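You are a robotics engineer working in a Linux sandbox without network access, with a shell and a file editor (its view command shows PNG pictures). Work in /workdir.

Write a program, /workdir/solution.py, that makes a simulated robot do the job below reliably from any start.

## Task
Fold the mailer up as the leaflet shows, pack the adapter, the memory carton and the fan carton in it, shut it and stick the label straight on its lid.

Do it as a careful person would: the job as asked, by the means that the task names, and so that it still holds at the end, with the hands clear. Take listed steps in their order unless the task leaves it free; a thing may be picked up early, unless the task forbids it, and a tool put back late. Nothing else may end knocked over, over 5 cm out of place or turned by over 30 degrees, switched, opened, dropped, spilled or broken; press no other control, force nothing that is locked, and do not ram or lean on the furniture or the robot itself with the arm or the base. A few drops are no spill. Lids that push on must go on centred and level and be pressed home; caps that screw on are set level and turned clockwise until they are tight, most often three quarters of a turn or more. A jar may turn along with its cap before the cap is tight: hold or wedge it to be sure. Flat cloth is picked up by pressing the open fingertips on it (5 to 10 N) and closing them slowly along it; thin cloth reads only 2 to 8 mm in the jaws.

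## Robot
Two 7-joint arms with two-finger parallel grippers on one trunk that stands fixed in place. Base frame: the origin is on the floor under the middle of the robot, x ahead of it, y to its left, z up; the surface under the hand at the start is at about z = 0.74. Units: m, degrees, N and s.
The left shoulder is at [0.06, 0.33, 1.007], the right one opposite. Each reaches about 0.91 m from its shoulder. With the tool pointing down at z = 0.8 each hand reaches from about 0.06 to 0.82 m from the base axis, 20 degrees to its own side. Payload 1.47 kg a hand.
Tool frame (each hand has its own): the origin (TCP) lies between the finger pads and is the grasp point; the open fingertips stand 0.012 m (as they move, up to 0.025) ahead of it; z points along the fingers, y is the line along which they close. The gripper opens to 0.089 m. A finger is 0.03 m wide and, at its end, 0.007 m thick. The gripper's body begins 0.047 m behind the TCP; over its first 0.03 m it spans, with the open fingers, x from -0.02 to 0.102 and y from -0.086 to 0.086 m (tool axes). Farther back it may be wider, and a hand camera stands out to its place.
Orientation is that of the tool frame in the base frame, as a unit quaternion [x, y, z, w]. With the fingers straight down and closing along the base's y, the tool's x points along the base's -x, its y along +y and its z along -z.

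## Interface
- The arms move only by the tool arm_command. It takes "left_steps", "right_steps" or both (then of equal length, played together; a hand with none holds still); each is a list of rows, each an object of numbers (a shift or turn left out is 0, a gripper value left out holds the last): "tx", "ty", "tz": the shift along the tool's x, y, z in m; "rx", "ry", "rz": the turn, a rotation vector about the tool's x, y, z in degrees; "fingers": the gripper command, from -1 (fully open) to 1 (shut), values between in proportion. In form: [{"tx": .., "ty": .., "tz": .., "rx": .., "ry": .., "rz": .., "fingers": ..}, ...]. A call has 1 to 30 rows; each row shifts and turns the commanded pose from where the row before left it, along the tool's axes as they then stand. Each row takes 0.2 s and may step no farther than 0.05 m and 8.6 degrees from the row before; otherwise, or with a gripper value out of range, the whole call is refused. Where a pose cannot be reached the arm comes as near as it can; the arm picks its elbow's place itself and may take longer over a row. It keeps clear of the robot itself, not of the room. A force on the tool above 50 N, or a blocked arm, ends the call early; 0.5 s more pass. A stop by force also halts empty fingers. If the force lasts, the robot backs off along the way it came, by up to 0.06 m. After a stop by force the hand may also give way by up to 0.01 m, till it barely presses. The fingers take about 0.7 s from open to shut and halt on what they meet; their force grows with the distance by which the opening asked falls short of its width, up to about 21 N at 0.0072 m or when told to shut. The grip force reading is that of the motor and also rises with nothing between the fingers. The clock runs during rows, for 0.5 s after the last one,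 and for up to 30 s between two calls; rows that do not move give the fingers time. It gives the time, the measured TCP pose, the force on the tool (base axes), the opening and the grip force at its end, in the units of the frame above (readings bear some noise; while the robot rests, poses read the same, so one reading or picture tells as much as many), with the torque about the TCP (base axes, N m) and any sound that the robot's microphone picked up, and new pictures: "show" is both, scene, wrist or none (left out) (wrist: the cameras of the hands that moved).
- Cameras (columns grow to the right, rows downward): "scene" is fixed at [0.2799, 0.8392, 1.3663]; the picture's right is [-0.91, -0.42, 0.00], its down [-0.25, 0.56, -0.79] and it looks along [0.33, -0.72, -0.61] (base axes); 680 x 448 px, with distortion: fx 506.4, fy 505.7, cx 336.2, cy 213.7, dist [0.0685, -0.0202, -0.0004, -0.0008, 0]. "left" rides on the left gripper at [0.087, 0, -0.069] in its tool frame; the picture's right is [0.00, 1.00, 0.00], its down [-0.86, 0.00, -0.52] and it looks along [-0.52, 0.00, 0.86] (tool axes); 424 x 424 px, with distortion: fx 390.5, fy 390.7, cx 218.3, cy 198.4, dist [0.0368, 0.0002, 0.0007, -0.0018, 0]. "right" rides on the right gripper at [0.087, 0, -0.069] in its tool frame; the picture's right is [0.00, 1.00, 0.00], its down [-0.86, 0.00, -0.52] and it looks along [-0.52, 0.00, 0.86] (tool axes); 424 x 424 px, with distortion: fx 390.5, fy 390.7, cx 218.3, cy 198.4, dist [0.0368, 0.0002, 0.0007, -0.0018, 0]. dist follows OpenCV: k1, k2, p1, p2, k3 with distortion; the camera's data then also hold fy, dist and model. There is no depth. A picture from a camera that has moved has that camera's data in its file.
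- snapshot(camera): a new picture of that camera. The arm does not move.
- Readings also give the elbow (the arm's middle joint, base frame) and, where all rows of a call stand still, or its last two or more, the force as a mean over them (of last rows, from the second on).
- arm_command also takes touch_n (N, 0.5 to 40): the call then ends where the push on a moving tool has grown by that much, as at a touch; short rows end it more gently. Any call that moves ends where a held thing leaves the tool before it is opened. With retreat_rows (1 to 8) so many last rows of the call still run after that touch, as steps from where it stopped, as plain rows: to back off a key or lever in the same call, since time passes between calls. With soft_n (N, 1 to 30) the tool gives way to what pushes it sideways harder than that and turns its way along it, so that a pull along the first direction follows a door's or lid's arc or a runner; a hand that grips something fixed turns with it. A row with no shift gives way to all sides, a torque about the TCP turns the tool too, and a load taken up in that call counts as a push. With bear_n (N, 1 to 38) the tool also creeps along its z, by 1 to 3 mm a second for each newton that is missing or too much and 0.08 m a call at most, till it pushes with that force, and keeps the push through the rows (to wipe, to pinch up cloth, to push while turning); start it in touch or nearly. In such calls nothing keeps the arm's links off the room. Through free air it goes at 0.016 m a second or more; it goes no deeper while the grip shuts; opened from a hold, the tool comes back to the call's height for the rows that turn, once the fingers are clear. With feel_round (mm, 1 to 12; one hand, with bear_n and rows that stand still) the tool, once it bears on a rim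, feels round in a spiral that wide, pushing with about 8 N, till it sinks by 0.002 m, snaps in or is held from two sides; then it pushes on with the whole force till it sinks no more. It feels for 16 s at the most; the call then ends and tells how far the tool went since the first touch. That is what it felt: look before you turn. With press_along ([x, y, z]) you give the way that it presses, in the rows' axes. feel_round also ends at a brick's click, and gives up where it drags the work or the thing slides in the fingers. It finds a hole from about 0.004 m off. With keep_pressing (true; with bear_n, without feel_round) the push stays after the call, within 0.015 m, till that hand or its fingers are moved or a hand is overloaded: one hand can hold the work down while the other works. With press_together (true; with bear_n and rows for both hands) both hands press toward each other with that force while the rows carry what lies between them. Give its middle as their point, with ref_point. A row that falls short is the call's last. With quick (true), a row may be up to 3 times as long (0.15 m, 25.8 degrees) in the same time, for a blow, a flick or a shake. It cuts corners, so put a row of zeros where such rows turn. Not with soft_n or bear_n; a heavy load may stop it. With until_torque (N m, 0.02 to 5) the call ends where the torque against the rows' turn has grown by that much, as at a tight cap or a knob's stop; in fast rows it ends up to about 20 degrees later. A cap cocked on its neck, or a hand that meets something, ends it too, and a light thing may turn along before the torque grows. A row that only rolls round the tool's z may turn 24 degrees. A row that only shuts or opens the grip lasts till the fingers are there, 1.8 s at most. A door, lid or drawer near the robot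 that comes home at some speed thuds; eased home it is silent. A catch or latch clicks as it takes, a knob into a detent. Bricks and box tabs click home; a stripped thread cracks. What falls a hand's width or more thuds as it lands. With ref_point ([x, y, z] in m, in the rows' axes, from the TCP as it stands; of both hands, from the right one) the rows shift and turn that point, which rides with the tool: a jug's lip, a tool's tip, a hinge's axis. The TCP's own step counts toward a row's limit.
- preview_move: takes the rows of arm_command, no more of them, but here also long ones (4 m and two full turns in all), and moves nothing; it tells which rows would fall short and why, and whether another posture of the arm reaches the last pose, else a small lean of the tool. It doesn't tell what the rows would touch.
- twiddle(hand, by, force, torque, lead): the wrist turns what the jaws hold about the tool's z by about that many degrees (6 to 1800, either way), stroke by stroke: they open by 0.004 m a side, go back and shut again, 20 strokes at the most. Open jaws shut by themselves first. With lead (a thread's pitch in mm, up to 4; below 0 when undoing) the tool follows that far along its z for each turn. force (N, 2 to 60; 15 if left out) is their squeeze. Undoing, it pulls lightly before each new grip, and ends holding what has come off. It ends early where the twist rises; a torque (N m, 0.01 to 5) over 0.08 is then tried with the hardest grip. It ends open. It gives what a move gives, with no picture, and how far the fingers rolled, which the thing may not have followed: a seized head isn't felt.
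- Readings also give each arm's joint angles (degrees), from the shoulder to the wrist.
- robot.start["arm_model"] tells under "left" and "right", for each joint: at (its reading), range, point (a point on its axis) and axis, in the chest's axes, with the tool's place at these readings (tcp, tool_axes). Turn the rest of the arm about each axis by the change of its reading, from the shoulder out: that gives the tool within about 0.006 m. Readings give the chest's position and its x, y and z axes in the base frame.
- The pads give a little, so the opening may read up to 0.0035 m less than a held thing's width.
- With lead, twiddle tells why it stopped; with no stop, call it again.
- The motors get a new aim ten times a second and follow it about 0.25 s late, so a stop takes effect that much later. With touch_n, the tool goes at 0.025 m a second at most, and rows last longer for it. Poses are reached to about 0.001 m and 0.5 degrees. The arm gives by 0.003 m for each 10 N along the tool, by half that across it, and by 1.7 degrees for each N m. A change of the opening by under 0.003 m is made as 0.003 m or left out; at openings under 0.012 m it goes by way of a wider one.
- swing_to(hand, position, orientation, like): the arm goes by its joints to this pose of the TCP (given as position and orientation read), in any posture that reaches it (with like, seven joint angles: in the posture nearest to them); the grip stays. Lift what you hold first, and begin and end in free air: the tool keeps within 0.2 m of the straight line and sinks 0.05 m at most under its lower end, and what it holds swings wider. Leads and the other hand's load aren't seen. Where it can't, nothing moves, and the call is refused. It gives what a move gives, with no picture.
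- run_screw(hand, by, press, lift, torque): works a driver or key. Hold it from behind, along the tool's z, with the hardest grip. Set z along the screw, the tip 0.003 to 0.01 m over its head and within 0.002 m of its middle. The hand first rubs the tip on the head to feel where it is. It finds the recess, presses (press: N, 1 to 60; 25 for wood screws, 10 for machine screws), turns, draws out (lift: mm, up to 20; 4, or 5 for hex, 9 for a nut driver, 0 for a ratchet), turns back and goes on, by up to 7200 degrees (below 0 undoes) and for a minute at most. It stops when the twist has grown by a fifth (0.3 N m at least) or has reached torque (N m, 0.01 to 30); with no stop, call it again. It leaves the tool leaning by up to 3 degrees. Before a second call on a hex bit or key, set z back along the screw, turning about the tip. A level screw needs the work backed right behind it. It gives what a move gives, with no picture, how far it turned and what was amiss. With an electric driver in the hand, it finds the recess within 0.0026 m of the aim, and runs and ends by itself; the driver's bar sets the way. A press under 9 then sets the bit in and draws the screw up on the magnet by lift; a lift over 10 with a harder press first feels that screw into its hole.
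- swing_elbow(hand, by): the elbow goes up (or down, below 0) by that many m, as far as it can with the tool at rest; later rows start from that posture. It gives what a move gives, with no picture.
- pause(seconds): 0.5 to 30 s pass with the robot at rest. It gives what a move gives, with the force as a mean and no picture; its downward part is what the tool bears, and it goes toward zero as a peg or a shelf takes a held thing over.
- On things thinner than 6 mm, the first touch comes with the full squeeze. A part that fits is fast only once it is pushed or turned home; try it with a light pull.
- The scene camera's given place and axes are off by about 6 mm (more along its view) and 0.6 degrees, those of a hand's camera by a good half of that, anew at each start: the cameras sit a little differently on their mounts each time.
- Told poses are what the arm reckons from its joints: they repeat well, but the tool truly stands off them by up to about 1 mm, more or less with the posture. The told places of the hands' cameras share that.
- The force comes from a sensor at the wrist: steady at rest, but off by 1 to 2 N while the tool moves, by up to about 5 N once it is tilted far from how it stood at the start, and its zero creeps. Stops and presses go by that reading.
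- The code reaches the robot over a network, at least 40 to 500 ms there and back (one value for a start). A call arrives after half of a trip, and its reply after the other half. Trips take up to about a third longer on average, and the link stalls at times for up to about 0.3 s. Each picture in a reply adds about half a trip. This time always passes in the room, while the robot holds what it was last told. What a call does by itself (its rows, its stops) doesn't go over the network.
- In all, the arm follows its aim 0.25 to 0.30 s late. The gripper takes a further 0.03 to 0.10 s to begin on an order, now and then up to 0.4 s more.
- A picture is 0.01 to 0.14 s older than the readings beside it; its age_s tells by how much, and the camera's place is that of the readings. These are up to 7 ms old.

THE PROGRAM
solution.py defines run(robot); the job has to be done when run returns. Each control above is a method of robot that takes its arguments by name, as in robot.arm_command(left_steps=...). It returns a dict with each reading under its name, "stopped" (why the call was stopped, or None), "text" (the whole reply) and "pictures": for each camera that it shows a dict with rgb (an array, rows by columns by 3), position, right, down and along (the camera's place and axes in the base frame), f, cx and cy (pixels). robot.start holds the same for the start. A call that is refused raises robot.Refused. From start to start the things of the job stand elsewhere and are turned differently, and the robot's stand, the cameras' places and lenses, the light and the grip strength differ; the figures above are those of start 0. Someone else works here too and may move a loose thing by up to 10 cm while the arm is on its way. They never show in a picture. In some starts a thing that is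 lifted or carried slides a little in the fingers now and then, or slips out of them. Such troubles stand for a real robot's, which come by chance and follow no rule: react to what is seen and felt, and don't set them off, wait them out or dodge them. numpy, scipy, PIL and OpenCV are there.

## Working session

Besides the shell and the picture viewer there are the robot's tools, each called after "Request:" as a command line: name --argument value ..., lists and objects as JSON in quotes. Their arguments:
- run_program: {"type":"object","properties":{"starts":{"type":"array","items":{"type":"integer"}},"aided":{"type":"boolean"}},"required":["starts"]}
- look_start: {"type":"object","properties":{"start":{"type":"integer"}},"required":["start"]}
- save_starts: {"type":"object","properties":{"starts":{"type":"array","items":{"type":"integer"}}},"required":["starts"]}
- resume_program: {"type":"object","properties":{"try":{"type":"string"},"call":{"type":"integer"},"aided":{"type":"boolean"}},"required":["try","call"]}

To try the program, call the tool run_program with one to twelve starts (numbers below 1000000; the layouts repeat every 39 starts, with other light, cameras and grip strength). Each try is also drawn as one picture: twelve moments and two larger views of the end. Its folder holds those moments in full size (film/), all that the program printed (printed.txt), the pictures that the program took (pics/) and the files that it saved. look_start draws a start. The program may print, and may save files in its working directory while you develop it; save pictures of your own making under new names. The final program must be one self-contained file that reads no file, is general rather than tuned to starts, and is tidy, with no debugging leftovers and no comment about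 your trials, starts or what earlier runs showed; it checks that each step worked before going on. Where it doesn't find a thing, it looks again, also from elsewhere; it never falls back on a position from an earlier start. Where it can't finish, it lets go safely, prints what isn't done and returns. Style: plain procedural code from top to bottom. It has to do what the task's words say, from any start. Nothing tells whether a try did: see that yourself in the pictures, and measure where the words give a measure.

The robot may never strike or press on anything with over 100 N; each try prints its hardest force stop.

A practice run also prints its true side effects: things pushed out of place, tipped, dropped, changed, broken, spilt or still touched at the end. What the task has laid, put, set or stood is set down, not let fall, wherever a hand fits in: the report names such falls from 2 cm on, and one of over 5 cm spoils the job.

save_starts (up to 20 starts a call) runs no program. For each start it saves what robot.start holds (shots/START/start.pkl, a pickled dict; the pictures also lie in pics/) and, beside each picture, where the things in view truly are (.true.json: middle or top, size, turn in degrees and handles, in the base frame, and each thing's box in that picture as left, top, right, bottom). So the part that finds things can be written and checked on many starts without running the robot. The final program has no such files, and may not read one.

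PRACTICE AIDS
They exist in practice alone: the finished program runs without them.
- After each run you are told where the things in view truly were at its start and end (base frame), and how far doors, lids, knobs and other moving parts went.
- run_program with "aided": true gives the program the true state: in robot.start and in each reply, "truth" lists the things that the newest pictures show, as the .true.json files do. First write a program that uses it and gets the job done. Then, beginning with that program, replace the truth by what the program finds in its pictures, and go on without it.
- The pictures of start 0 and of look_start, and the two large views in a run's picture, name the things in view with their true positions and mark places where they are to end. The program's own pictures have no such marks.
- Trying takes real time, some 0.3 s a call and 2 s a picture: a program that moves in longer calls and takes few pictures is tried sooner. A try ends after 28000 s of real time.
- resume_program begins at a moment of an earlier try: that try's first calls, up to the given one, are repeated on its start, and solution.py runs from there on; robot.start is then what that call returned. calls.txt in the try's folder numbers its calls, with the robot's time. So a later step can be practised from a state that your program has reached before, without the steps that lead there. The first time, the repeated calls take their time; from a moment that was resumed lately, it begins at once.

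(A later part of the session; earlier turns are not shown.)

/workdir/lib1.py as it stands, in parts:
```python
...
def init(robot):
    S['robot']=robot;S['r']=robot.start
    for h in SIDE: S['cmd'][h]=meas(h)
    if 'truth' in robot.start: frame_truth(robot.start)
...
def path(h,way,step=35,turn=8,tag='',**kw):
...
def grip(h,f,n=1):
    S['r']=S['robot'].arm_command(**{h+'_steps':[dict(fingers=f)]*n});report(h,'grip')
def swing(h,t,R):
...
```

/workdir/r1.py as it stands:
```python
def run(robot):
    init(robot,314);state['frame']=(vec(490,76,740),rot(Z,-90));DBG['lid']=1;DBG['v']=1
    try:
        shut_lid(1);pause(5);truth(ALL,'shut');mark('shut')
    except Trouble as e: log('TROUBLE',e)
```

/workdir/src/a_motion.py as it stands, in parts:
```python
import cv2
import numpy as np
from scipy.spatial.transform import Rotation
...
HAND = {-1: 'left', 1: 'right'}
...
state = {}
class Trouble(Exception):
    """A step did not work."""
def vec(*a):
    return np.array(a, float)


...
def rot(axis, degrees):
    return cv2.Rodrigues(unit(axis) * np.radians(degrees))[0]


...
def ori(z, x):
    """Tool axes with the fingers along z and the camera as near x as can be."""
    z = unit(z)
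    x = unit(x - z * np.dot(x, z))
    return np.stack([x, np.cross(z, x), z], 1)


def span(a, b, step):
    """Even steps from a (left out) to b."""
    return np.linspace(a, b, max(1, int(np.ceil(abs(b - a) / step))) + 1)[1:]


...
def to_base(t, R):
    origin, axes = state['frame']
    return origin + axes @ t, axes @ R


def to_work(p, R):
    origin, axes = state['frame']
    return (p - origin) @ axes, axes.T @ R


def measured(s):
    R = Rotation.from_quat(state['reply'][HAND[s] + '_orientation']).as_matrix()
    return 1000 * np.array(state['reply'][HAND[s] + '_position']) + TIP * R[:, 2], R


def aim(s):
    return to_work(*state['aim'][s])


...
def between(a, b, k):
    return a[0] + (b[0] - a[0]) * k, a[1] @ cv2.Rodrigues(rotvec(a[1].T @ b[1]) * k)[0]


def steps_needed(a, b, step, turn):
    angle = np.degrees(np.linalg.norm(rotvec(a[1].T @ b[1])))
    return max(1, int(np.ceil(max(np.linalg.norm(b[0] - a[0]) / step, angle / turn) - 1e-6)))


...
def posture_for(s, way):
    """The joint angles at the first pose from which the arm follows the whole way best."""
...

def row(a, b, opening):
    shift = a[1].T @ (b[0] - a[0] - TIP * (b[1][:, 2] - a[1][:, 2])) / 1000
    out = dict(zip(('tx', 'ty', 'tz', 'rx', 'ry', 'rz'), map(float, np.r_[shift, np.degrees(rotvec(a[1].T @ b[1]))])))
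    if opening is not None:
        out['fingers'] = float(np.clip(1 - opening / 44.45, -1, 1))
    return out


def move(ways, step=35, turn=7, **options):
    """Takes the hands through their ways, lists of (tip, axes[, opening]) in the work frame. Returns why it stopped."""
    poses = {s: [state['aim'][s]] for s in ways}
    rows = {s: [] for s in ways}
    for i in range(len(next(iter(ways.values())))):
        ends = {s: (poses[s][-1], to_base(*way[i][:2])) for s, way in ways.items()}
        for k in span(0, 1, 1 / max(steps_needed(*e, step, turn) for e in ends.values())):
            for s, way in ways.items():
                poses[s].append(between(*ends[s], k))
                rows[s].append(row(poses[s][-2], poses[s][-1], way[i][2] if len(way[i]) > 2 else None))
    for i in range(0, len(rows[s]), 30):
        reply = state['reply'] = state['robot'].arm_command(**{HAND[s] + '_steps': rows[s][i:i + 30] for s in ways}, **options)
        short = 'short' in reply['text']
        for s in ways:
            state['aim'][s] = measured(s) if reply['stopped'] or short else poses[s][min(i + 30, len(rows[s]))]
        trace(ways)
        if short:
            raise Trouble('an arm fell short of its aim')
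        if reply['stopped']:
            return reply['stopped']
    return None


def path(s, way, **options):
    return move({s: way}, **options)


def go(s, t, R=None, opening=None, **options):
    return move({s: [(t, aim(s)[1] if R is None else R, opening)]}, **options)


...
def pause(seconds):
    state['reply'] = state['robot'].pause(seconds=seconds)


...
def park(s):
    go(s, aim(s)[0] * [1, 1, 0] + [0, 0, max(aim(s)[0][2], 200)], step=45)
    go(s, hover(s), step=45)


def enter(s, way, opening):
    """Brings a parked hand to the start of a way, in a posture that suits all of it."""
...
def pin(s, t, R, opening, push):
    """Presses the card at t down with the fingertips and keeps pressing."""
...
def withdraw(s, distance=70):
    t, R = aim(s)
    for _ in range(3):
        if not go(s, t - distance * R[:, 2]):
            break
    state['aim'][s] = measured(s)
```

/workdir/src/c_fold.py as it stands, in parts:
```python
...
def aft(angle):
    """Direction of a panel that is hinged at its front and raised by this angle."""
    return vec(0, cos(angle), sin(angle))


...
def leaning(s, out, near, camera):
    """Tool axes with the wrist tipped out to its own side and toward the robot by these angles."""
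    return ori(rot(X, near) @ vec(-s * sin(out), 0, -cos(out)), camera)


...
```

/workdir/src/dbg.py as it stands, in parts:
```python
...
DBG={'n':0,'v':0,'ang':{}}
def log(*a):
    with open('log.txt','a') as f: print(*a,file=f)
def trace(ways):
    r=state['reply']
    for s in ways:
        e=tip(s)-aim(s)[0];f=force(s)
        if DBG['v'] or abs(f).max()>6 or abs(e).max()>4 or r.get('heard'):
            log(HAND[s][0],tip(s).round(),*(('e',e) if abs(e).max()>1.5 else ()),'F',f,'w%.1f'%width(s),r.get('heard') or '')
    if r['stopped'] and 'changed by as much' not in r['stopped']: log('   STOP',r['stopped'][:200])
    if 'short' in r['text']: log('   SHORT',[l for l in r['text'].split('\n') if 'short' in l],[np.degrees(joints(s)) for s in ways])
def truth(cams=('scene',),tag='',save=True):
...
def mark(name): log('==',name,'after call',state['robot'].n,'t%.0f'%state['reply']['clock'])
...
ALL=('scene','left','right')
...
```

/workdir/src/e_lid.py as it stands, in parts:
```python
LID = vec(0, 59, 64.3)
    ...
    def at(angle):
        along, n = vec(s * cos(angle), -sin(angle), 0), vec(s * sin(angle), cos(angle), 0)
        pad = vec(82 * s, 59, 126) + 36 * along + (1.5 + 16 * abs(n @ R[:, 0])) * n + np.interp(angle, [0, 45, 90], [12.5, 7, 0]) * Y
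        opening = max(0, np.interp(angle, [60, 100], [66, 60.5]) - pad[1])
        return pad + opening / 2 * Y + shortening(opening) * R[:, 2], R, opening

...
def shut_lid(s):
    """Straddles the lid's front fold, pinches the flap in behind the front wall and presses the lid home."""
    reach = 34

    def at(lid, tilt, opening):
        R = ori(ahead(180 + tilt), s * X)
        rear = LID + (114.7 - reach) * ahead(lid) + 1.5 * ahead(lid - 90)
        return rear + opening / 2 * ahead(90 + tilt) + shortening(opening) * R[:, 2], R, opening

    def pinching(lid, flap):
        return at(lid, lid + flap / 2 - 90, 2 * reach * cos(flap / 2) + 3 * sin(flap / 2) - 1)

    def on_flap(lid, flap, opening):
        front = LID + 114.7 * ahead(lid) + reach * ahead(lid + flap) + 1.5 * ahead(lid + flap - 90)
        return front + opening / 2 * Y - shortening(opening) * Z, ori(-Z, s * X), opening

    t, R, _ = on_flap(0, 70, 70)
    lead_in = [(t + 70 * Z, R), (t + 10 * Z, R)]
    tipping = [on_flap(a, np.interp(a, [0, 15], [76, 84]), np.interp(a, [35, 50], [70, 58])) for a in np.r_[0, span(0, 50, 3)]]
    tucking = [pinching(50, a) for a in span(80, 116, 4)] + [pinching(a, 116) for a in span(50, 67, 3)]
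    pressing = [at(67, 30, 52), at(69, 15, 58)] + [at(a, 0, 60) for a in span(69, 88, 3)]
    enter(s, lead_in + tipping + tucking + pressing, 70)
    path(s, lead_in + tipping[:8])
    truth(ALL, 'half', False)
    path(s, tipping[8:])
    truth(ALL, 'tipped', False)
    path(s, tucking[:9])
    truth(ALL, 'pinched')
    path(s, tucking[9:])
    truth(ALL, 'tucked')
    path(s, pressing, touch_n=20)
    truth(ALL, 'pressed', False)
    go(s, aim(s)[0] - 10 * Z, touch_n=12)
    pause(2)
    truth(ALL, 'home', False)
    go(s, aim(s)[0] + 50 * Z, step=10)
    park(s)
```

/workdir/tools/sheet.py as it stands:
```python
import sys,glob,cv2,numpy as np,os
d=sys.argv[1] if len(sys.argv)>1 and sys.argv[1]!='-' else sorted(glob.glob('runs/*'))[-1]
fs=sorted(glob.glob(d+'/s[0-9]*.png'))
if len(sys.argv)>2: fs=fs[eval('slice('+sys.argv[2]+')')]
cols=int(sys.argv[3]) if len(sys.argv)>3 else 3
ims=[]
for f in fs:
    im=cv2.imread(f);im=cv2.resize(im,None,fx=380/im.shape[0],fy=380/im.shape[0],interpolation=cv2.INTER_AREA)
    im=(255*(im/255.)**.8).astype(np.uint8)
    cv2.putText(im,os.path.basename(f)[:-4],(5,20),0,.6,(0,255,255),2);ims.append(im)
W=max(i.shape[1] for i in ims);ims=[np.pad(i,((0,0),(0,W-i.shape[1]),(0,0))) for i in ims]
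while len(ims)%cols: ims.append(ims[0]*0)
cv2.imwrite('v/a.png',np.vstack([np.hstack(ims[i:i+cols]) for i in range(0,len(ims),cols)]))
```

```bash
cd /workdir; python3 - <<'E'
s=open('/workdir/src/e_lid.py').read()
a=s.index("    def on_flap");b=s.index("    tucking = ")
s=s[:a]+'''    t, R, _ = at(0, 0, 88)
    lead_in = [(t + [0, 12, 90], R), (t + [0, 12, 10], R)]
    tipping = [at(a, 0, 88) for a in span(0, 50, 4)] + [at(50, 0, 68)]
'''+s[b:]
s=s.replace("    enter(s, lead_in + tipping + tucking + pressing, 70)","    pin(-s, vec(-101 * s, -20, 63), leaning(-s, 25, 0, -s * X), 50, 20)\n    enter(s, lead_in + tipping + tucking + pressing, 88)")
s=s.replace("rear = LID + ","rear = 20 * s * X + LID + ").replace("tipping[:8]","tipping[:6]").replace("tipping[8:]","tipping[6:]")
s=s.replace("    go(s, aim(s)[0] + 50 * Z, step=10)\n    park(s)","    grip(s, 70)\n    go(s, aim(s)[0] + 50 * Z, step=10)\n    truth(ALL, 'free', False)\n    park(s)\n    withdraw(-s)\n    park(-s)")
open('/workdir/src/e_lid.py','w').write(s)
E
./mk r1.py
```

```text
(no output)
```

Request:
resume_program --try "047_start6" --call 314 --aided true

```text
start 6: the program ran to its end; ended at 542 s after 47 calls; force stops 0; side effects: none; picture: runs/049_start6/film.png
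truly, at the start (base frame, m): mailer middle [0.421, 0.153, 0.741], turned -80.0 degrees; adapter middle [0.408, 0.443, 0.758], turned 98.0 degrees; mailer inside top [0.425, 0.154, 0.743], turned -80.0 degrees; memory carton middle [0.483, 0.454, 0.754], turned 98.0 degrees; fan carton middle [0.564, 0.465, 0.755], turned 98.0 degrees; label middle [0.695, -0.173, 0.815], turned -103.0 degrees; mailer right outer wall middle [0.442, 0.03, 0.741], turned to -0.0 degrees (shut 90.0, open 0.0); mailer right wall top middle [0.448, -0.005, 0.741], turned to 0.0 degrees (shut 90.0, open 0.0); mailer right inner wall middle [0.453, -0.038, 0.741], turned to 0.0 degrees (shut 90.0, open 0.0); mailer right back ear middle [0.528, 0.054, 0.741], turned to 0.0 degrees (shut 90.0, open 0.0); mailer right front ear middle [0.352, 0.023, 0.741], turned to -0.0 degrees (shut 90.0, open 0.0); mailer back wall middle [0.51, 0.168, 0.741], turned to -0.0 degrees (shut 90.0, open 0.0); mailer right lid wing middle [0.616, 0.08, 0.741], turned to 0.0 degrees (shut 90.0, open 0.0); mailer front wall middle [0.332, 0.138, 0.741], turned to -0.0 degrees (shut 90.0, open 0.0); mailer lid middle [0.597, 0.183, 0.741], turned to -0.0 degrees (shut 90.0, open 0.0); grey work tray middle [0.489, 0.454, 0.744], turned 98.0 degrees
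truly, at the end (base frame, m): mailer middle [0.49, 0.076, 0.741], turned -90.0 degrees; adapter middle [0.494, 0.127, 0.755], turned -1.0 degrees; memory carton middle [0.491, 0.084, 0.751], turned 0.0 degrees; fan carton middle [0.491, 0.036, 0.752], turned -1.0 degrees; label middle [0.695, -0.173, 0.815], turned -103.0 degrees; mailer right lid wing middle [0.487, -0.004, 0.821], turned to 94.5 degrees (shut 90.0, open 0.0); mailer left lid wing middle [0.488, 0.158, 0.821], turned to 89.7 degrees (shut 90.0, open 0.0); mailer right wall top middle [0.49, -0.014, 0.805], turned to 85.8 degrees (shut 90.0, open 0.0); mailer left wall top middle [0.491, 0.167, 0.804], turned to 91.3 degrees (shut 90.0, open 0.0); mailer tuck flap middle [0.431, 0.077, 0.863], turned to 59.2 degrees (shut 90.0, open 0.0); mailer right outer wall middle [0.49, -0.017, 0.773], turned to 89.6 degrees (shut 90.0, open 0.0); mailer left outer wall middle [0.491, 0.17, 0.773], turned to 89.6 degrees (shut 90.0, open 0.0); mailer lid middle [0.503, 0.076, 0.839], turned to 52.2 degrees (shut 90.0, open 0.0); mailer left inner wall middle [0.491, 0.163, 0.773], turned to 88.0 degrees (shut 90.0, open 0.0); grey work tray middle [0.489, 0.454, 0.744], turned 98.0 degrees; mailer front wall middle [0.432, 0.077, 0.773], turned to 90.6 degrees (shut 90.0, open 0.0)
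truly, parts that move: mailer right outer wall turns from 90 (shut) to 0 (open) degrees: -0 at the start, -0 to 89.6 on the way, 89.6 at the end; mailer right wall top turns from 90 (shut) to 0 (open) degrees: 0 at the start, 0 to 85.8 on the way, 85.8 at the end; mailer right inner wall turns from 90 (shut) to 0 (open) degrees: 0 at the start, 0 to 93.6 on the way, 93.6 at the end; mailer right back ear turns from 90 (shut) to 0 (open) degrees: 0 at the start, 0 to 0 on the way, 0 at the end; mailer right front ear turns from 90 (shut) to 0 (open) degrees: -0 at the start, -0 to 89.5 on the way, 89.5 at the end; mailer back wall turns from 90 (shut) to 0 (open) degrees: -0 at the start, -0 to 91.2 on the way, 90.9 at the end; mailer right lid wing turns from 90 (shut) to 0 (open) degrees: 0 at the start, 0 to 94.5 on the way, 94.5 at the end; mailer front wall turns from 90 (shut) to 0 (open) degrees: -0 at the start, -0 to 91.2 on the way, 90.6 at the end
```

```bash
cd /workdir; ./lg; python3 tools/sheet.py - 0,9,1 1
```

```text
enter -1 cost 0.1 [-2.3 -15.4 -8.9 119.5 22.5 81.4 74.8]
l [-129 -20 125] F [0.4 -0.2 0.7] w49.9 
l [-100 -20 70] F [0.2 0.3 0.6] w49.9 
l [-100 -20 61] F [-0.5 -0.2 1.3] w49.9 
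l [-99 -19 60] F [-0.8 -6.1 19.2] w52.1 
enter 1 cost 4.6 [63.3 -12.5 -34.8 111.6 -7.2 78.8 120.5]
r [20 29 224] F [0.3 0.3 -0.1] w88.1 
r [21 -14 128] F [0.8 2.5 1.9] w88.8 
 # 0 half FW=90 L=19 LLW=90 RLW=94 TF=74 [0 0 1] -90.0 0 t508
r [20 -36 113] F [-0.5 0.7 2 ] w67.9 
 # 0 tipped FW=90 L=47 LLW=90 RLW=94 TF=74 [0 0 1] -90.0 0 t511
r [20 -21 112] F [-0.5 -1.7 1.7] w37.7 
 # 1 pinched FW=90 L=48 LLW=90 RLW=94 TF=116 [0 0 1] -90.0 0 t514
r [20 -29 88] F [0.3 -0 0.8] w37.9 
 # 2 tucked FW=90 L=64 LLW=90 RLW=94 TF=117 [0 0 1] -90.0 0 t516
r [20 -50 68] e [0.4 1.2 2.6] F [1.3 0.3 4.6] w60.5 
 # 2 pressed BW=91 FW=90 L=84 LLW=90 RLW=94 TF=64 [0 0 1] -90.0 0 t520
r [20 -46 63] e [0.1 6 7.6] F [2.2 3.7 10 ] w61.7 
 # 2 home BW=91 FW=91 L=86 LLW=90 RLW=94 TF=54 [0 0 1] -90.0 0 t524
r [20 -47 64] e [0.1 4.9 9.1] F [0.2 -0.8 1.6] w70.3 
r [20 -52 106] F [0.7 0.1 0.7] w70.3 
 # 2 free BW=91 FW=91 L=57 LLW=90 RLW=94 TF=59 [0 0 1] -90.0 0 t528
r [20 -52 200] F [0.4 -0.1 0 ] w70.1 
r [230 -40 300] F [0.4 0.1 -0.2] w70.1 
l [-129 -20 113] F [0.4 -0.2 0.7] w49.9 
 STOP stopped in row 2 (left hand): the held thing left the tool; the commanded pose is now the measured one
l [-129 -19 123] F [0.2 -0 0.7] w49.9 
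l [-129 -19 200] F [0.3 0.2 0.3] w49.9 
l [-230 -41 300] F [0.5 0.5 0.2] w49.9 
 # 3 shut FW=91 L=52 LLW=90 RLW=94 TF=59 [0 0 1] -90.0 0 t541
== shut after call 361 t541
```

View /workdir/v/a.png

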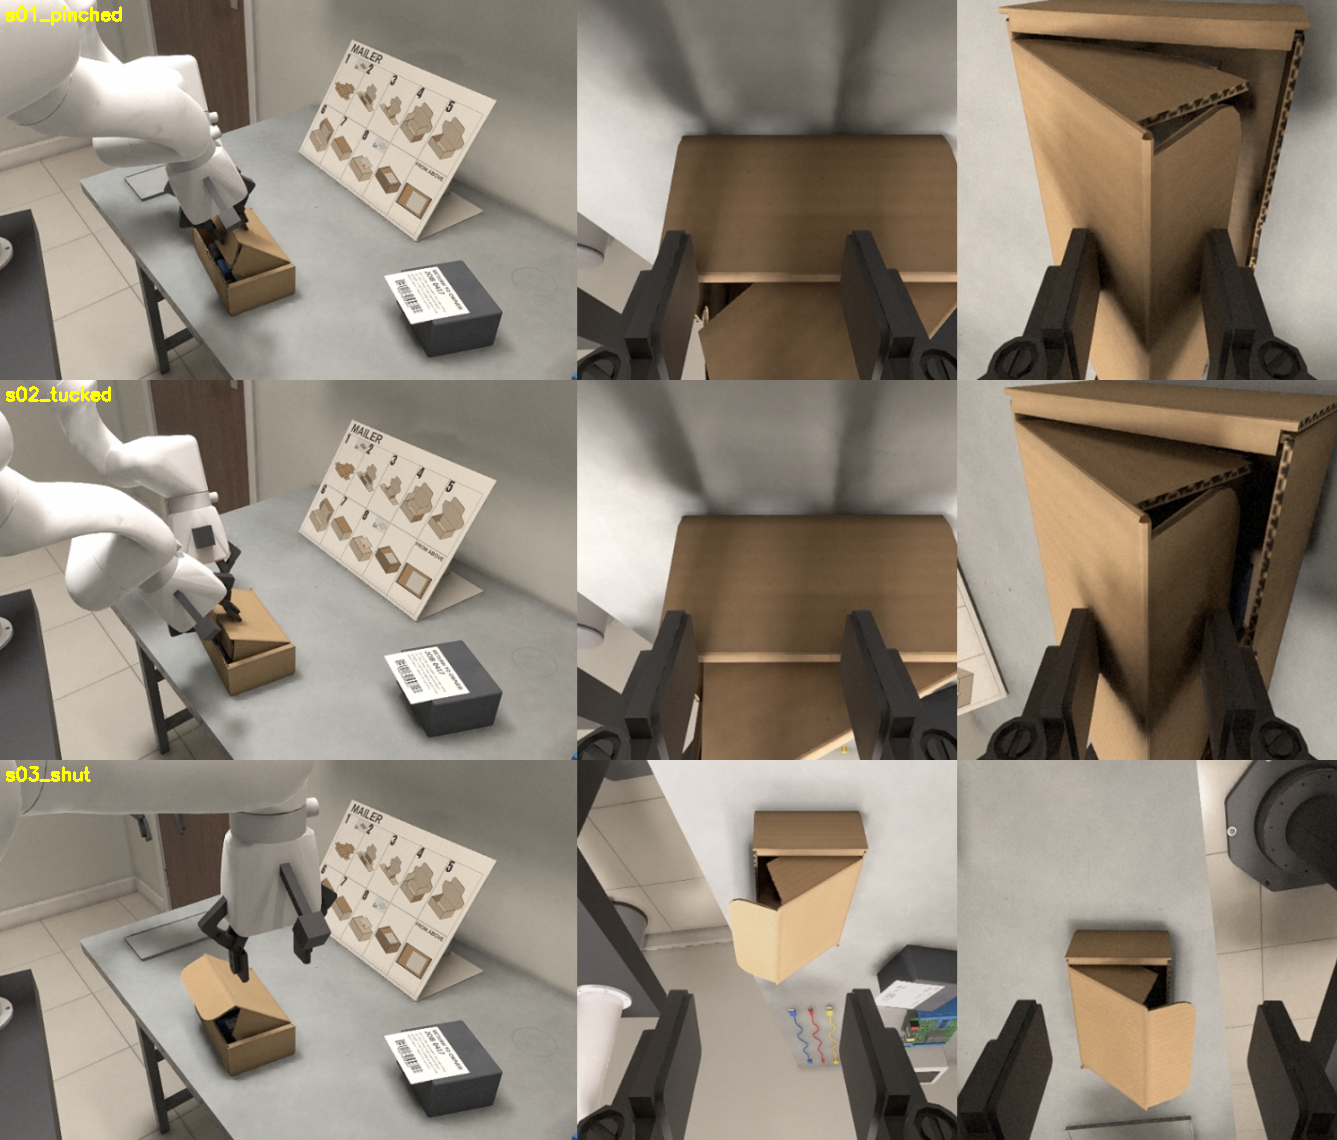

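```bash
cd /workdir; python3 - <<'E'
s=open('/workdir/src/e_lid.py').read()
s=s.replace("reach = 34","reach = 26")
a=s.index("    tucking = ");b=s.index("    pin(-s, vec(-101")
s=s[:a]+'''    tucking = [pinching(50, a) for a in span(80, 118, 4)] + [pinching(a, np.interp(a, [66, 76], [118, 108])) for a in span(50, 76, 3)]
    pressing = [at(77, 33, 44), at(80, 15, 50)] + [at(a, 0, 56) for a in span(80, 89, 3)]
'''+s[b:]
s=s.replace("    truth(ALL, 'half', False)\n    path(s, tipping[6:])\n    truth(ALL, 'tipped', False)\n","").replace("tipping[:6]","tipping").replace("truth(ALL, 'pinched')","truth(ALL, 'pinched', False)").replace("[:9]","[:10]").replace("[9:]","[10:]")
open('/workdir/src/e_lid.py','w').write(s)
E
./mk r1.py
```

```text
(no output)
```

Request:
resume_program --try "047_start6" --call 314 --aided true

```text
start 6: the program ran to its end; ended at 538 s after 40 calls; force stops 0; side effects: none; picture: runs/050_start6/film.png
truly, at the start (base frame, m): mailer middle [0.421, 0.153, 0.741], turned -80.0 degrees; adapter middle [0.408, 0.443, 0.758], turned 98.0 degrees; mailer inside top [0.425, 0.154, 0.743], turned -80.0 degrees; memory carton middle [0.483, 0.454, 0.754], turned 98.0 degrees; fan carton middle [0.564, 0.465, 0.755], turned 98.0 degrees; label middle [0.695, -0.173, 0.815], turned -103.0 degrees; mailer right outer wall middle [0.442, 0.03, 0.741], turned to -0.0 degrees (shut 90.0, open 0.0); mailer right wall top middle [0.448, -0.005, 0.741], turned to 0.0 degrees (shut 90.0, open 0.0); mailer right inner wall middle [0.453, -0.038, 0.741], turned to 0.0 degrees (shut 90.0, open 0.0); mailer right back ear middle [0.528, 0.054, 0.741], turned to 0.0 degrees (shut 90.0, open 0.0); mailer right front ear middle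 [0.352, 0.023, 0.741], turned to -0.0 degrees (shut 90.0, open 0.0); mailer back wall middle [0.51, 0.168, 0.741], turned to -0.0 degrees (shut 90.0, open 0.0); mailer right lid wing middle [0.616, 0.08, 0.741], turned to 0.0 degrees (shut 90.0, open 0.0); mailer front wall middle [0.332, 0.138, 0.741], turned to -0.0 degrees (shut 90.0, open 0.0); mailer lid middle [0.597, 0.183, 0.741], turned to -0.0 degrees (shut 90.0, open 0.0); grey work tray middle [0.489, 0.454, 0.744], turned 98.0 degrees
truly, at the end (base frame, m): mailer middle [0.485, 0.073, 0.741], turned -94.0 degrees; label middle [0.695, -0.173, 0.815], turned -103.0 degrees; mailer right wall top middle [0.48, -0.017, 0.805], turned to 85.8 degrees (shut 90.0, open 0.0); mailer left wall top middle [0.491, 0.163, 0.804], turned to 91.3 degrees (shut 90.0, open 0.0); mailer right lid wing middle [0.477, -0.007, 0.789], turned to 94.4 degrees (shut 90.0, open 0.0); mailer left lid wing middle [0.487, 0.155, 0.789], turned to 89.7 degrees (shut 90.0, open 0.0); mailer right outer wall middle [0.48, -0.02, 0.773], turned to 89.6 degrees (shut 90.0, open 0.0); mailer left outer wall middle [0.491, 0.167, 0.773], turned to 89.6 degrees (shut 90.0, open 0.0); mailer lid middle [0.486, 0.073, 0.812], turned to 81.5 degrees (shut 90.0, open 0.0); grey work tray middle [0.489, 0.454, 0.744], turned 98.0 degrees; mailer tuck flap middle [0.429, 0.077, 0.791], turned to 97.0 degrees (shut 90.0, open 0.0); mailer front wall middle [0.426, 0.077, 0.773], turned to 89.2 degrees (shut 90.0, open 0.0); mailer back wall middle [0.544, 0.07, 0.773], turned to 91.2 degrees (shut 90.0, open 0.0); label feeder middle [0.731, -0.182, 0.777], turned -103.0 degrees; blue plug middle [0.503, -0.432, 0.744], turned 10.0 degrees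; red plug middle [0.549, -0.423, 0.745], turned 10.0 degrees
truly, parts that move: mailer right outer wall turns from 90 (shut) to 0 (open) degrees: -0 at the start, -0 to 89.6 on the way, 89.6 at the end; mailer right wall top turns from 90 (shut) to 0 (open) degrees: 0 at the start, 0 to 85.8 on the way, 85.8 at the end; mailer right inner wall turns from 90 (shut) to 0 (open) degrees: 0 at the start, 0 to 93.6 on the way, 93.6 at the end; mailer right back ear turns from 90 (shut) to 0 (open) degrees: 0 at the start, 0 to 0 on the way, 0 at the end; mailer right front ear turns from 90 (shut) to 0 (open) degrees: -0 at the start, -0 to 89.5 on the way, 89.5 at the end; mailer back wall turns from 90 (shut) to 0 (open) degrees: -0 at the start, -0 to 91.2 on the way, 91.2 at the end; mailer right lid wing turns from 90 (shut) to 0 (open) degrees: 0 at the start, 0 to 94.5 on the way, 94.4 at the end; mailer front wall turns from 90 (shut) to 0 (open) degrees: -0 at the start, -0 to 90.1 on the way, 89.2 at the end
```

```bash
cd /workdir; ./lg | grep -v "^l "; python3 tools/sheet.py - 0,9,1 1
```

```text
enter -1 cost 0.1 [-2.3 -15.4 -8.9 119.5 22.5 81.4 74.8]
enter 1 cost 6.7 [63.3 -12.5 -34.8 111.6 -7.2 78.8 120.5]
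r [20 29 231] F [0.3 0.3 -0.1] w88.1 
r [21 -42 119] F [-0.6 0.8 1.6] w67.9 
r [20 -23 120] e [-0.1 -1.2 1.6] F [-0.3 -1 1.4] w28.1 
 # 0 pinched FW=90 L=48 LLW=90 RLW=94 TF=116 [0 0 1] -90.0 0 t513
r [20 -39 79] e [0.2 0.2 1.5] F [0.5 -1.8 1.4] w32.4 
 # 1 tucked BW=91 FW=90 L=74 LLW=90 RLW=94 TF=109 [0 0 1] -90.0 0 t516
r [22 -47 73] F [1.3 1.5 0.9] w49.9 
 STOP stopped in row 3 (left hand): the held thing left the tool; the commanded pose is now the measured one
 # 1 pressed BW=91 FW=89 L=75 LLW=90 RLW=94 TF=101 [3 -5 1] -93.0 0 t517
r [22 -47 64] F [0.9 0.4 1.4] w49.9 
 # 1 home BW=91 FW=89 L=82 LLW=90 RLW=94 TF=97 [3 -5 1] -94.0 0 t521
r [21 -48 62] F [0.9 0.1 -0.5] w69.6 
r [21 -47 113] F [1.1 -0.3 -0.7] w69.6 
 # 1 free BW=91 FW=89 L=82 LLW=90 RLW=94 TF=97 [3 -5 1] -94.0 0 t525
r [21 -48 199] F [0.9 -0.3 -0.5] w69.6 
r [229 -41 299] F [0.7 -0.1 -0.7] w69.6 
 STOP stopped in row 2 (left hand): the held thing left the tool; the commanded pose is now the measured one
 # 2 shut BW=91 FW=89 L=82 LLW=90 RLW=94 TF=97 [3 -5 1] -94.0 0 t538
== shut after call 354 t538
```

```bash
cd /workdir; python3 - <<'E'
s=open('/workdir/src/e_lid.py').read()
a=s.index("    pin(-s, vec(-101")
s=s[:a]+'''    pin(-s, vec(-92 * s, -36, 67), leaning(-s, 22, 0, -s * X), 20, 18)
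    enter(s, lead_in + tipping + tucking + pressing, 88)
    path(s, lead_in + tipping)
    withdraw(-s, 90)
    park(-s)
    truth(ALL, 'tipped', False)
    path(s, tucking)
    truth(ALL, 'tucked', False)
    path(s, pressing, touch_n=20)
    truth(ALL, 'pressed', False)
    go(s, aim(s)[0] - 10 * Z, touch_n=12)
    pause(2)
    truth(ALL, 'home', False)
    go(s, aim(s)[0] + 50 * Z, step=10)
    truth(ALL, 'free', False)
    park(s)
'''
open('/workdir/src/e_lid.py','w').write(s)
s=open('/workdir/src/a_motion.py').read()
a=s.index("def move(");b=s.index("def path(")
s=s[:a]+'''def path(s, way, step=35, turn=7, laden=False, **options):
    """Takes a hand along a way, a list of (tip, axes[, opening]) in the work frame. Returns why it stopped early, if it did."""
    poses = [state['aim'][s]]
    for pose in way:
        ends = poses[-1], to_base(*pose[:2])
        poses += [(*between(*ends, k), *pose[2:]) for k in span(0, 1, 1 / steps_needed(*ends, step, turn))]
    poses = poses[1:]
    while poses:
        rows = [row(a, b) for a, b in zip([state['aim'][s]] + poses, poses[:30])]
        reply = state['reply'] = state['robot'].arm_command(**{HAND[s] + '_steps': rows}, **options)
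        stopped, short = reply['stopped'], 'short' in reply['text']
        state['aim'][s] = measured(s) if stopped or short else poses[len(rows) - 1][:2]
        trace([s])
        if short:
            raise Trouble('an arm fell short of its aim')
        if stopped and 'left the tool' in stopped and not laden:
            rest = poses[int(re.search(r'row (\\d+)', stopped).group(1)) - 1:]
            return path(s, [(*to_work(*pose[:2]), *pose[2:]) for pose in rest], step, turn, **options)
        if stopped:
            return stopped
        poses = poses[30:]
    return None


'''+s[s.index("def go("):]
s=s.replace("return move({s: [(t, aim(s)[1] if R is None else R, opening)]}, **options)","return path(s, [(t, aim(s)[1] if R is None else R, opening)], **options)")
s=s.replace("def row(a, b, opening):","def row(a, b):").replace("    if opening is not None:\n        out['fingers'] = float(np.clip(1 - opening / 44.45, -1, 1))","    if len(b) > 2 and b[2] is not None:\n        out['fingers'] = float(np.clip(1 - b[2] / 44.45, -1, 1))")
s=s.replace("import cv2\n","import re\n\nimport cv2\n",1)
open('/workdir/src/a_motion.py','w').write(s)
E
grep -n "move(" src/*.py; ./mk r1.py
```

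```text
(no output)
```

Request:
resume_program --try "047_start6" --call 314 --aided true

```text
start 6: the program ran to its end; ended at 538 s after 38 calls; force stops 0; side effects: none; picture: runs/051_start6/film.png
truly, at the start (base frame, m): mailer middle [0.421, 0.153, 0.741], turned -80.0 degrees; adapter middle [0.408, 0.443, 0.758], turned 98.0 degrees; mailer inside top [0.425, 0.154, 0.743], turned -80.0 degrees; memory carton middle [0.483, 0.454, 0.754], turned 98.0 degrees; fan carton middle [0.564, 0.465, 0.755], turned 98.0 degrees; label middle [0.695, -0.173, 0.815], turned -103.0 degrees; mailer right outer wall middle [0.442, 0.03, 0.741], turned to -0.0 degrees (shut 90.0, open 0.0); mailer right wall top middle [0.448, -0.005, 0.741], turned to 0.0 degrees (shut 90.0, open 0.0); mailer right inner wall middle [0.453, -0.038, 0.741], turned to 0.0 degrees (shut 90.0, open 0.0); mailer right back ear middle [0.528, 0.054, 0.741], turned to 0.0 degrees (shut 90.0, open 0.0); mailer right front ear middle [0.352, 0.023, 0.741], turned to -0.0 degrees (shut 90.0, open 0.0); mailer back wall middle [0.51, 0.168, 0.741], turned to -0.0 degrees (shut 90.0, open 0.0); mailer right lid wing middle [0.616, 0.08, 0.741], turned to 0.0 degrees (shut 90.0, open 0.0); mailer front wall middle [0.332, 0.138, 0.741], turned to -0.0 degrees (shut 90.0, open 0.0); mailer lid middle [0.597, 0.183, 0.741], turned to -0.0 degrees (shut 90.0, open 0.0); grey work tray middle [0.489, 0.454, 0.744], turned 98.0 degrees
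truly, at the end (base frame, m): label middle [0.695, -0.173, 0.815], turned -103.0 degrees; mailer right wall top middle [0.494, -0.016, 0.805], turned to 85.8 degrees (shut 90.0, open 0.0); mailer left wall top middle [0.496, 0.164, 0.804], turned to 91.3 degrees (shut 90.0, open 0.0); mailer right outer wall middle [0.494, -0.02, 0.773], turned to 89.6 degrees (shut 90.0, open 0.0); mailer right lid wing middle [0.494, -0.006, 0.779], turned to 94.4 degrees (shut 90.0, open 0.0); mailer right inner wall middle [0.494, -0.013, 0.774], turned to 93.6 degrees (shut 90.0, open 0.0); mailer left outer wall middle [0.496, 0.167, 0.773], turned to 89.6 degrees (shut 90.0, open 0.0); mailer left lid wing middle [0.496, 0.155, 0.779], turned to 92.8 degrees (shut 90.0, open 0.0); mailer left inner wall middle [0.496, 0.16, 0.773], turned to 88.0 degrees (shut 90.0, open 0.0); grey work tray middle [0.489, 0.454, 0.744], turned 98.0 degrees; mailer lid middle [0.495, 0.074, 0.802], turned to 91.1 degrees (shut 90.0, open 0.0); mailer front wall middle [0.435, 0.074, 0.773], turned to 89.2 degrees (shut 90.0, open 0.0); mailer tuck flap middle [0.438, 0.074, 0.772], turned to 88.5 degrees (shut 90.0, open 0.0); mailer back wall middle [0.553, 0.073, 0.773], turned to 91.2 degrees (shut 90.0, open 0.0); label feeder middle [0.731, -0.182, 0.777], turned -103.0 degrees; blue plug middle [0.503, -0.432, 0.744], turned 10.0 degrees
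truly, parts that move: mailer right outer wall turns from 90 (shut) to 0 (open) degrees: -0 at the start, -0 to 89.6 on the way, 89.6 at the end; mailer right wall top turns from 90 (shut) to 0 (open) degrees: 0 at the start, 0 to 85.8 on the way, 85.8 at the end; mailer right inner wall turns from 90 (shut) to 0 (open) degrees: 0 at the start, 0 to 93.6 on the way, 93.6 at the end; mailer right back ear turns from 90 (shut) to 0 (open) degrees: 0 at the start, 0 to 0 on the way, 0 at the end; mailer right front ear turns from 90 (shut) to 0 (open) degrees: -0 at the start, -0 to 89.5 on the way, 89.5 at the end; mailer back wall turns from 90 (shut) to 0 (open) degrees: -0 at the start, -0 to 91.2 on the way, 91.2 at the end; mailer right lid wing turns from 90 (shut) to 0 (open) degrees: 0 at the start, 0 to 94.5 on the way, 94.4 at the end; mailer front wall turns from 90 (shut) to 0 (open) degrees: -0 at the start, -0 to 90.1 on the way, 89.2 at the end
```

```bash
cd /workdir; ./lg; python3 tools/sheet.py - 0,9,1 1
```

```text
enter -1 cost 0.1 [-1.8 -16 -7.7 119.4 19.9 80.6 76.9]
l [-118 -36 133] F [-0 -0.3 0.8] w19.9 
l [-92 -36 76] F [0.3 -0.1 0.5] w19.9 
l [-93 -36 67] F [-0.2 -0.2 1.5] w19.9 
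l [-91 -35 67] e [1.5 0.8 -0.4] F [-1 -6 17.4] w21.1 
enter 1 cost 6.7 [63.3 -12.5 -34.8 111.6 -7.2 78.8 120.5]
r [20 28 232] F [0.4 0.2 0 ] w88.1 
r [20 -42 118] F [0 0.3 1.7] w67.9 
l [-115 -36 116] F [0.3 0.1 0.6] w19.9 
 STOP stopped in row 3 (left hand): the held thing left the tool; the commanded pose is now the measured one
l [-126 -35 150] F [0.2 0.1 0.5] w19.9 
l [-126 -35 200] F [0.3 -0 0.1] w19.9 
l [-230 -40 300] F [0.3 -0 0.5] w19.9 
 # 0 tipped BW=91 FW=90 L=46 LLW=93 RLW=94 TF=74 [1 -3 1] -91.0 0 t515
r [20 -38 79] e [0.5 0.9 1.8] F [1.1 1.2 0 ] w32.4 
 # 0 tucked BW=91 FW=90 L=74 LLW=93 RLW=94 TF=102 [2 6 1] -90.0 0 t519
r [20 -57 66] F [0.9 1.1 2 ] w55.9 
 # 0 pressed BW=91 FW=89 L=87 LLW=93 RLW=94 TF=93 [2 5 1] -91.0 0 t522
r [20 -55 59] e [-0.2 2.2 4.3] F [1 0.9 6.2] w56.4 
 # 0 home BW=91 FW=89 L=91 LLW=93 RLW=94 TF=88 [2 5 1] -91.0 0 t526
r [21 -57 106] F [0.4 -0.1 -0.1] w55.7 
 # 0 free BW=91 FW=89 L=91 LLW=93 RLW=94 TF=88 [2 5 1] -91.0 0 t528
r [21 -57 200] F [0.5 -0 0.1] w55.7 
r [231 -41 299] F [0.2 0.1 -0.2] w55.7 
 # 1 shut BW=91 FW=89 L=91 LLW=93 RLW=94 TF=88 [2 5 1] -91.0 0 t538
== shut after call 352 t538
```

```bash
cd /workdir; python3 - <<'E'
s=open('/workdir/src/e_lid.py').read()
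s=s.replace("vec(-92 * s, -36, 67), leaning(-s, 22, 0, -s * X), 20, 18)","vec(-94 * s, -39, 67), leaning(-s, 22, 0, -s * X), 14, 18)")
s=s.replace("    path(s, lead_in + tipping)\n","    path(s, lead_in + tipping + tucking[:10])\n").replace("    path(s, tucking)\n","    path(s, tucking[10:])\n")
open('/workdir/src/e_lid.py','w').write(s)
E
cat > r1.py <<'E'
def run(robot):
    init(robot,352);state['frame']=(vec(695,-173,740),rot(Z,-103));DBG['lid']=1;DBG['v']=1
    def see(tag,save=True):
        T=truth(('scene','right'),tag,save);log(T.get('label'))
    try:
        go(-1,vec(-650,-250,300))
        ways=[]
        for sg in (1,-1):
            R=ori(aft(-20),sg*X);t=vec(0,-32,77)
            ways.append([(t-60*R[:,2]+60*Z,R),(t-60*R[:,2],R),(t,R)])
        log([posture_for(1,w)[0] for w in ways])
        way=min(ways,key=lambda w:posture_for(1,w)[0])
        swing(1,way[0][0]+100*Z,way[0][1],posture_for(1,way)[1]);grip(1,24)
        path(1,way);see('at');grip(1,0);see('pinch',False);mark('pinch')
        go(1,t+[0,2,15],step=3);see('up15')
        go(1,t+[0,4,35],step=3);see('up35')
        go(1,t+[0,6,60],step=3);see('up60',False)
        go(1,t+[0,0,110],step=5);see('up110');mark('lifted')
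    except Trouble as e: log('TROUBLE',e)
E
./mk r1.py
```

```text
(no output)
```

Request:
resume_program --try "051_start6" --call 352 --aided true

```text
start 6: the program ran to its end; ended at 558 s after 21 calls; force stops 0; side effects: none; picture: runs/052_start6/film.png
truly, at the start (base frame, m): mailer middle [0.421, 0.153, 0.741], turned -80.0 degrees; adapter middle [0.408, 0.443, 0.758], turned 98.0 degrees; mailer inside top [0.425, 0.154, 0.743], turned -80.0 degrees; memory carton middle [0.483, 0.454, 0.754], turned 98.0 degrees; fan carton middle [0.564, 0.465, 0.755], turned 98.0 degrees; label middle [0.695, -0.173, 0.815], turned -103.0 degrees; mailer right outer wall middle [0.442, 0.03, 0.741], turned to -0.0 degrees (shut 90.0, open 0.0); mailer right wall top middle [0.448, -0.005, 0.741], turned to 0.0 degrees (shut 90.0, open 0.0); mailer right inner wall middle [0.453, -0.038, 0.741], turned to 0.0 degrees (shut 90.0, open 0.0); mailer right back ear middle [0.528, 0.054, 0.741], turned to 0.0 degrees (shut 90.0, open 0.0); mailer right front ear middle [0.352, 0.023, 0.741], turned to -0.0 degrees (shut 90.0, open 0.0); mailer back wall middle [0.51, 0.168, 0.741], turned to -0.0 degrees (shut 90.0, open 0.0); mailer right lid wing middle [0.616, 0.08, 0.741], turned to 0.0 degrees (shut 90.0, open 0.0); mailer front wall middle [0.332, 0.138, 0.741], turned to -0.0 degrees (shut 90.0, open 0.0); mailer lid middle [0.597, 0.183, 0.741], turned to -0.0 degrees (shut 90.0, open 0.0); grey work tray middle [0.489, 0.454, 0.744], turned 98.0 degrees
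truly, at the end (base frame, m): mailer middle [0.495, 0.074, 0.741], turned -91.0 degrees; adapter middle [0.497, 0.128, 0.755], turned -2.0 degrees; mailer inside top [0.499, 0.074, 0.743], turned -91.0 degrees; memory carton middle [0.495, 0.084, 0.751], turned 0.0 degrees; fan carton middle [0.496, 0.034, 0.752], turned 0.0 degrees; label middle [0.672, -0.176, 0.876], turned -105.0 degrees; label feeder middle [0.658, -0.181, 0.825], turned -105.0 degrees; mailer right wall top middle [0.494, -0.016, 0.805], turned to 85.8 degrees (shut 90.0, open 0.0); mailer right outer wall middle [0.494, -0.02, 0.773], turned to 89.6 degrees (shut 90.0, open 0.0); mailer right inner wall middle [0.494, -0.013, 0.774], turned to 93.6 degrees (shut 90.0, open 0.0); mailer right lid wing middle [0.494, -0.006, 0.779], turned to 94.4 degrees (shut 90.0, open 0.0); mailer right front ear middle [0.46, -0.016, 0.772], turned to 89.5 degrees (shut 90.0, open 0.0); mailer back wall middle [0.553, 0.073, 0.773], turned to 91.2 degrees (shut 90.0, open 0.0); black plug middle [0.688, -0.398, 0.745], turned 10.0 degrees; mailer lid middle [0.495, 0.074, 0.802], turned to 91.1 degrees (shut 90.0, open 0.0); red plug middle [0.549, -0.423, 0.745], turned 10.0 degrees
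truly, parts that move: mailer right outer wall turns from 90 (shut) to 0 (open) degrees: -0 at the start, -0 to 89.6 on the way, 89.6 at the end; mailer right wall top turns from 90 (shut) to 0 (open) degrees: 0 at the start, 0 to 85.8 on the way, 85.8 at the end; mailer right inner wall turns from 90 (shut) to 0 (open) degrees: 0 at the start, 0 to 93.6 on the way, 93.6 at the end; mailer right back ear turns from 90 (shut) to 0 (open) degrees: 0 at the start, 0 to 0 on the way, 0 at the end; mailer right front ear turns from 90 (shut) to 0 (open) degrees: -0 at the start, -0 to 89.5 on the way, 89.5 at the end; mailer back wall turns from 90 (shut) to 0 (open) degrees: -0 at the start, -0 to 91.2 on the way, 91.2 at the end; mailer right lid wing turns from 90 (shut) to 0 (open) degrees: 0 at the start, 0 to 94.5 on the way, 94.4 at the end; mailer front wall turns from 90 (shut) to 0 (open) degrees: -0 at the start, -0 to 90.1 on the way, 89.2 at the end
```

```bash
cd /workdir; ./lg; python3 tools/sheet.py - 0,9,1 2
```

```text
l [-650 -250 301] F [0.1 -0.1 1.1] w19.9 
[np.float64(1.0070998655979777), np.float64(1.004418203180723)]
r [-0 -89 257] F [1.4 0.6 -1.6] w23.5 
r [0 -32 77] F [1.4 0.9 -1.4] w23.5 
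 # 1 at BW=91 L=91 RLW=94 [-196 -250 1] -91.0 0 t547
{'name': 'label', 'centre': [0.695, -0.173, 0.815], 'size': [0.102, 0.092, 0.0], 'yaw': -103.0, 'tilt': 0, 'foot_top_z': [0.814, 0.816]}
r [0 -31 81] e [0.3 1 3.7] F [2.4 0.2 3 ] w0.5 
 # 1 pinch BW=91 L=91 RLW=94 [-196 -250 1] -91.0 0 t548
{'name': 'label', 'centre': [0.695, -0.173, 0.82], 'size': [0.102, 0.092, 0.0], 'yaw': -103.0, 'tilt': 0, 'foot_top_z': [0.814, 0.826]}
== pinch after call 361 t548
r [1 -31 82] e [1 -0.9 -9.9] F [-0.5 5.5 -14.7] w0.7 
 # 2 up15 BW=91 L=91 RLW=94 [-196 -250 1] -91.0 0 t550
{'name': 'label', 'centre': [0.694, -0.174, 0.821], 'size': [0.102, 0.092, 0.0], 'yaw': -103.0, 'tilt': 0, 'foot_top_z': [0.814, 0.828]}
r [3 -29 100] e [2.5 -0.9 -12.2] F [0.9 4.9 -16.4] w0.7 
 # 3 up35 BW=91 L=91 RLW=94 [-196 -250 1] -91.0 0 t552
{'name': 'label', 'centre': [0.695, -0.176, 0.834], 'size': [0.102, 0.092, 0.0], 'yaw': -103.0, 'tilt': 10, 'foot_top_z': [0.823, 0.846]}
r [3 -26 130] e [2.8 0.1 -7.1] F [1.9 3.6 -17.7] w2.9 
 # 3 up60 BW=91 L=91 RLW=94 [-196 -250 1] -91.0 0 t555
{'name': 'label', 'centre': [0.695, -0.175, 0.853], 'size': [0.102, 0.092, 0.0], 'yaw': -103.0, 'tilt': 29, 'foot_top_z': [0.83, 0.876]}
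r [2 -34 179] e [2 -2.4 -7.7] F [1.3 0.9 -23.2] w4.8 
 # 4 up110 BW=91 L=91 RLW=94 [-196 -250 1] -91.0 0 t558
{'name': 'label', 'centre': [0.672, -0.176, 0.876], 'size': [0.102, 0.092, 0.0], 'yaw': -105.0, 'tilt': 58, 'foot_top_z': [0.83, 0.923]}
== lifted after call 373 t558
```

View /workdir/v/a.png

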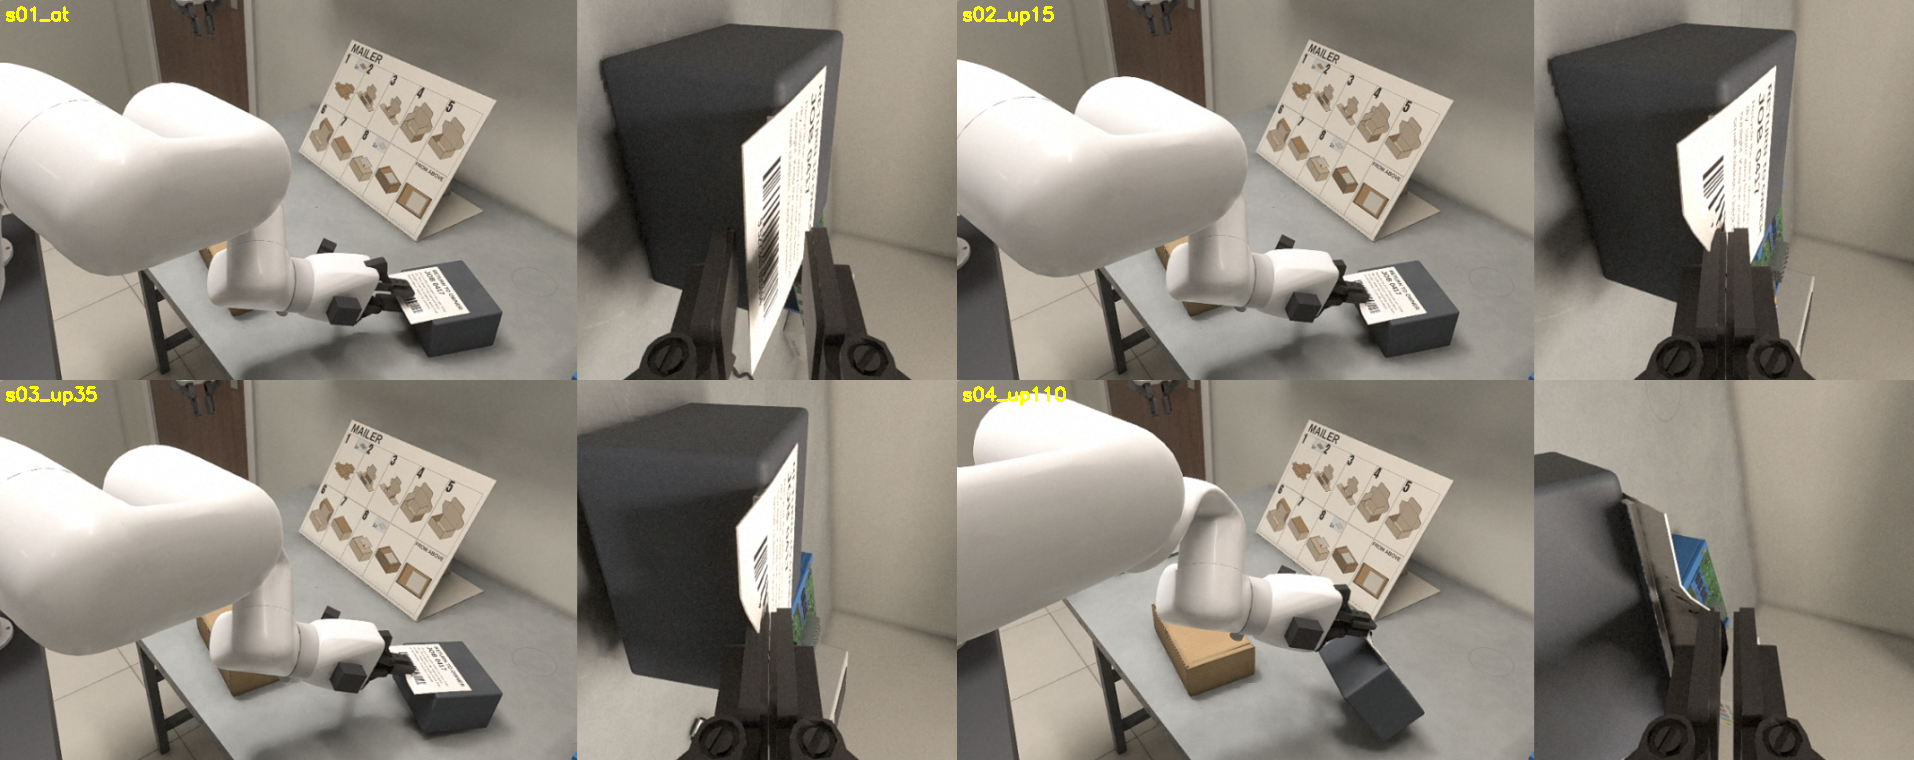

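```bash
cd /workdir; cat > r1.py <<'E'
def run(robot):
    init(robot,361);state['frame']=(vec(695,-173,740),rot(Z,-103));DBG['lid']=1;DBG['v']=1
    def see(tag,save=True):
        T=truth(('scene','right'),tag,save);log([list(T[k].values())[1:6] for k in ('label','label feeder') if k in T])
    try:
        t=vec(0,-32,81)
        for d in (5,15,40,60,80,95):
            if go(1,t-d*Y,touch_n=12): break
            see('out%d'%d,d in(40,95))
        else:
            go(1,t+[0,-95,70]);pause(2);see('up');mark('lifted')
    except Trouble as e: log('TROUBLE',e)
E
./mk r1.py
```

```text
(no output)
```

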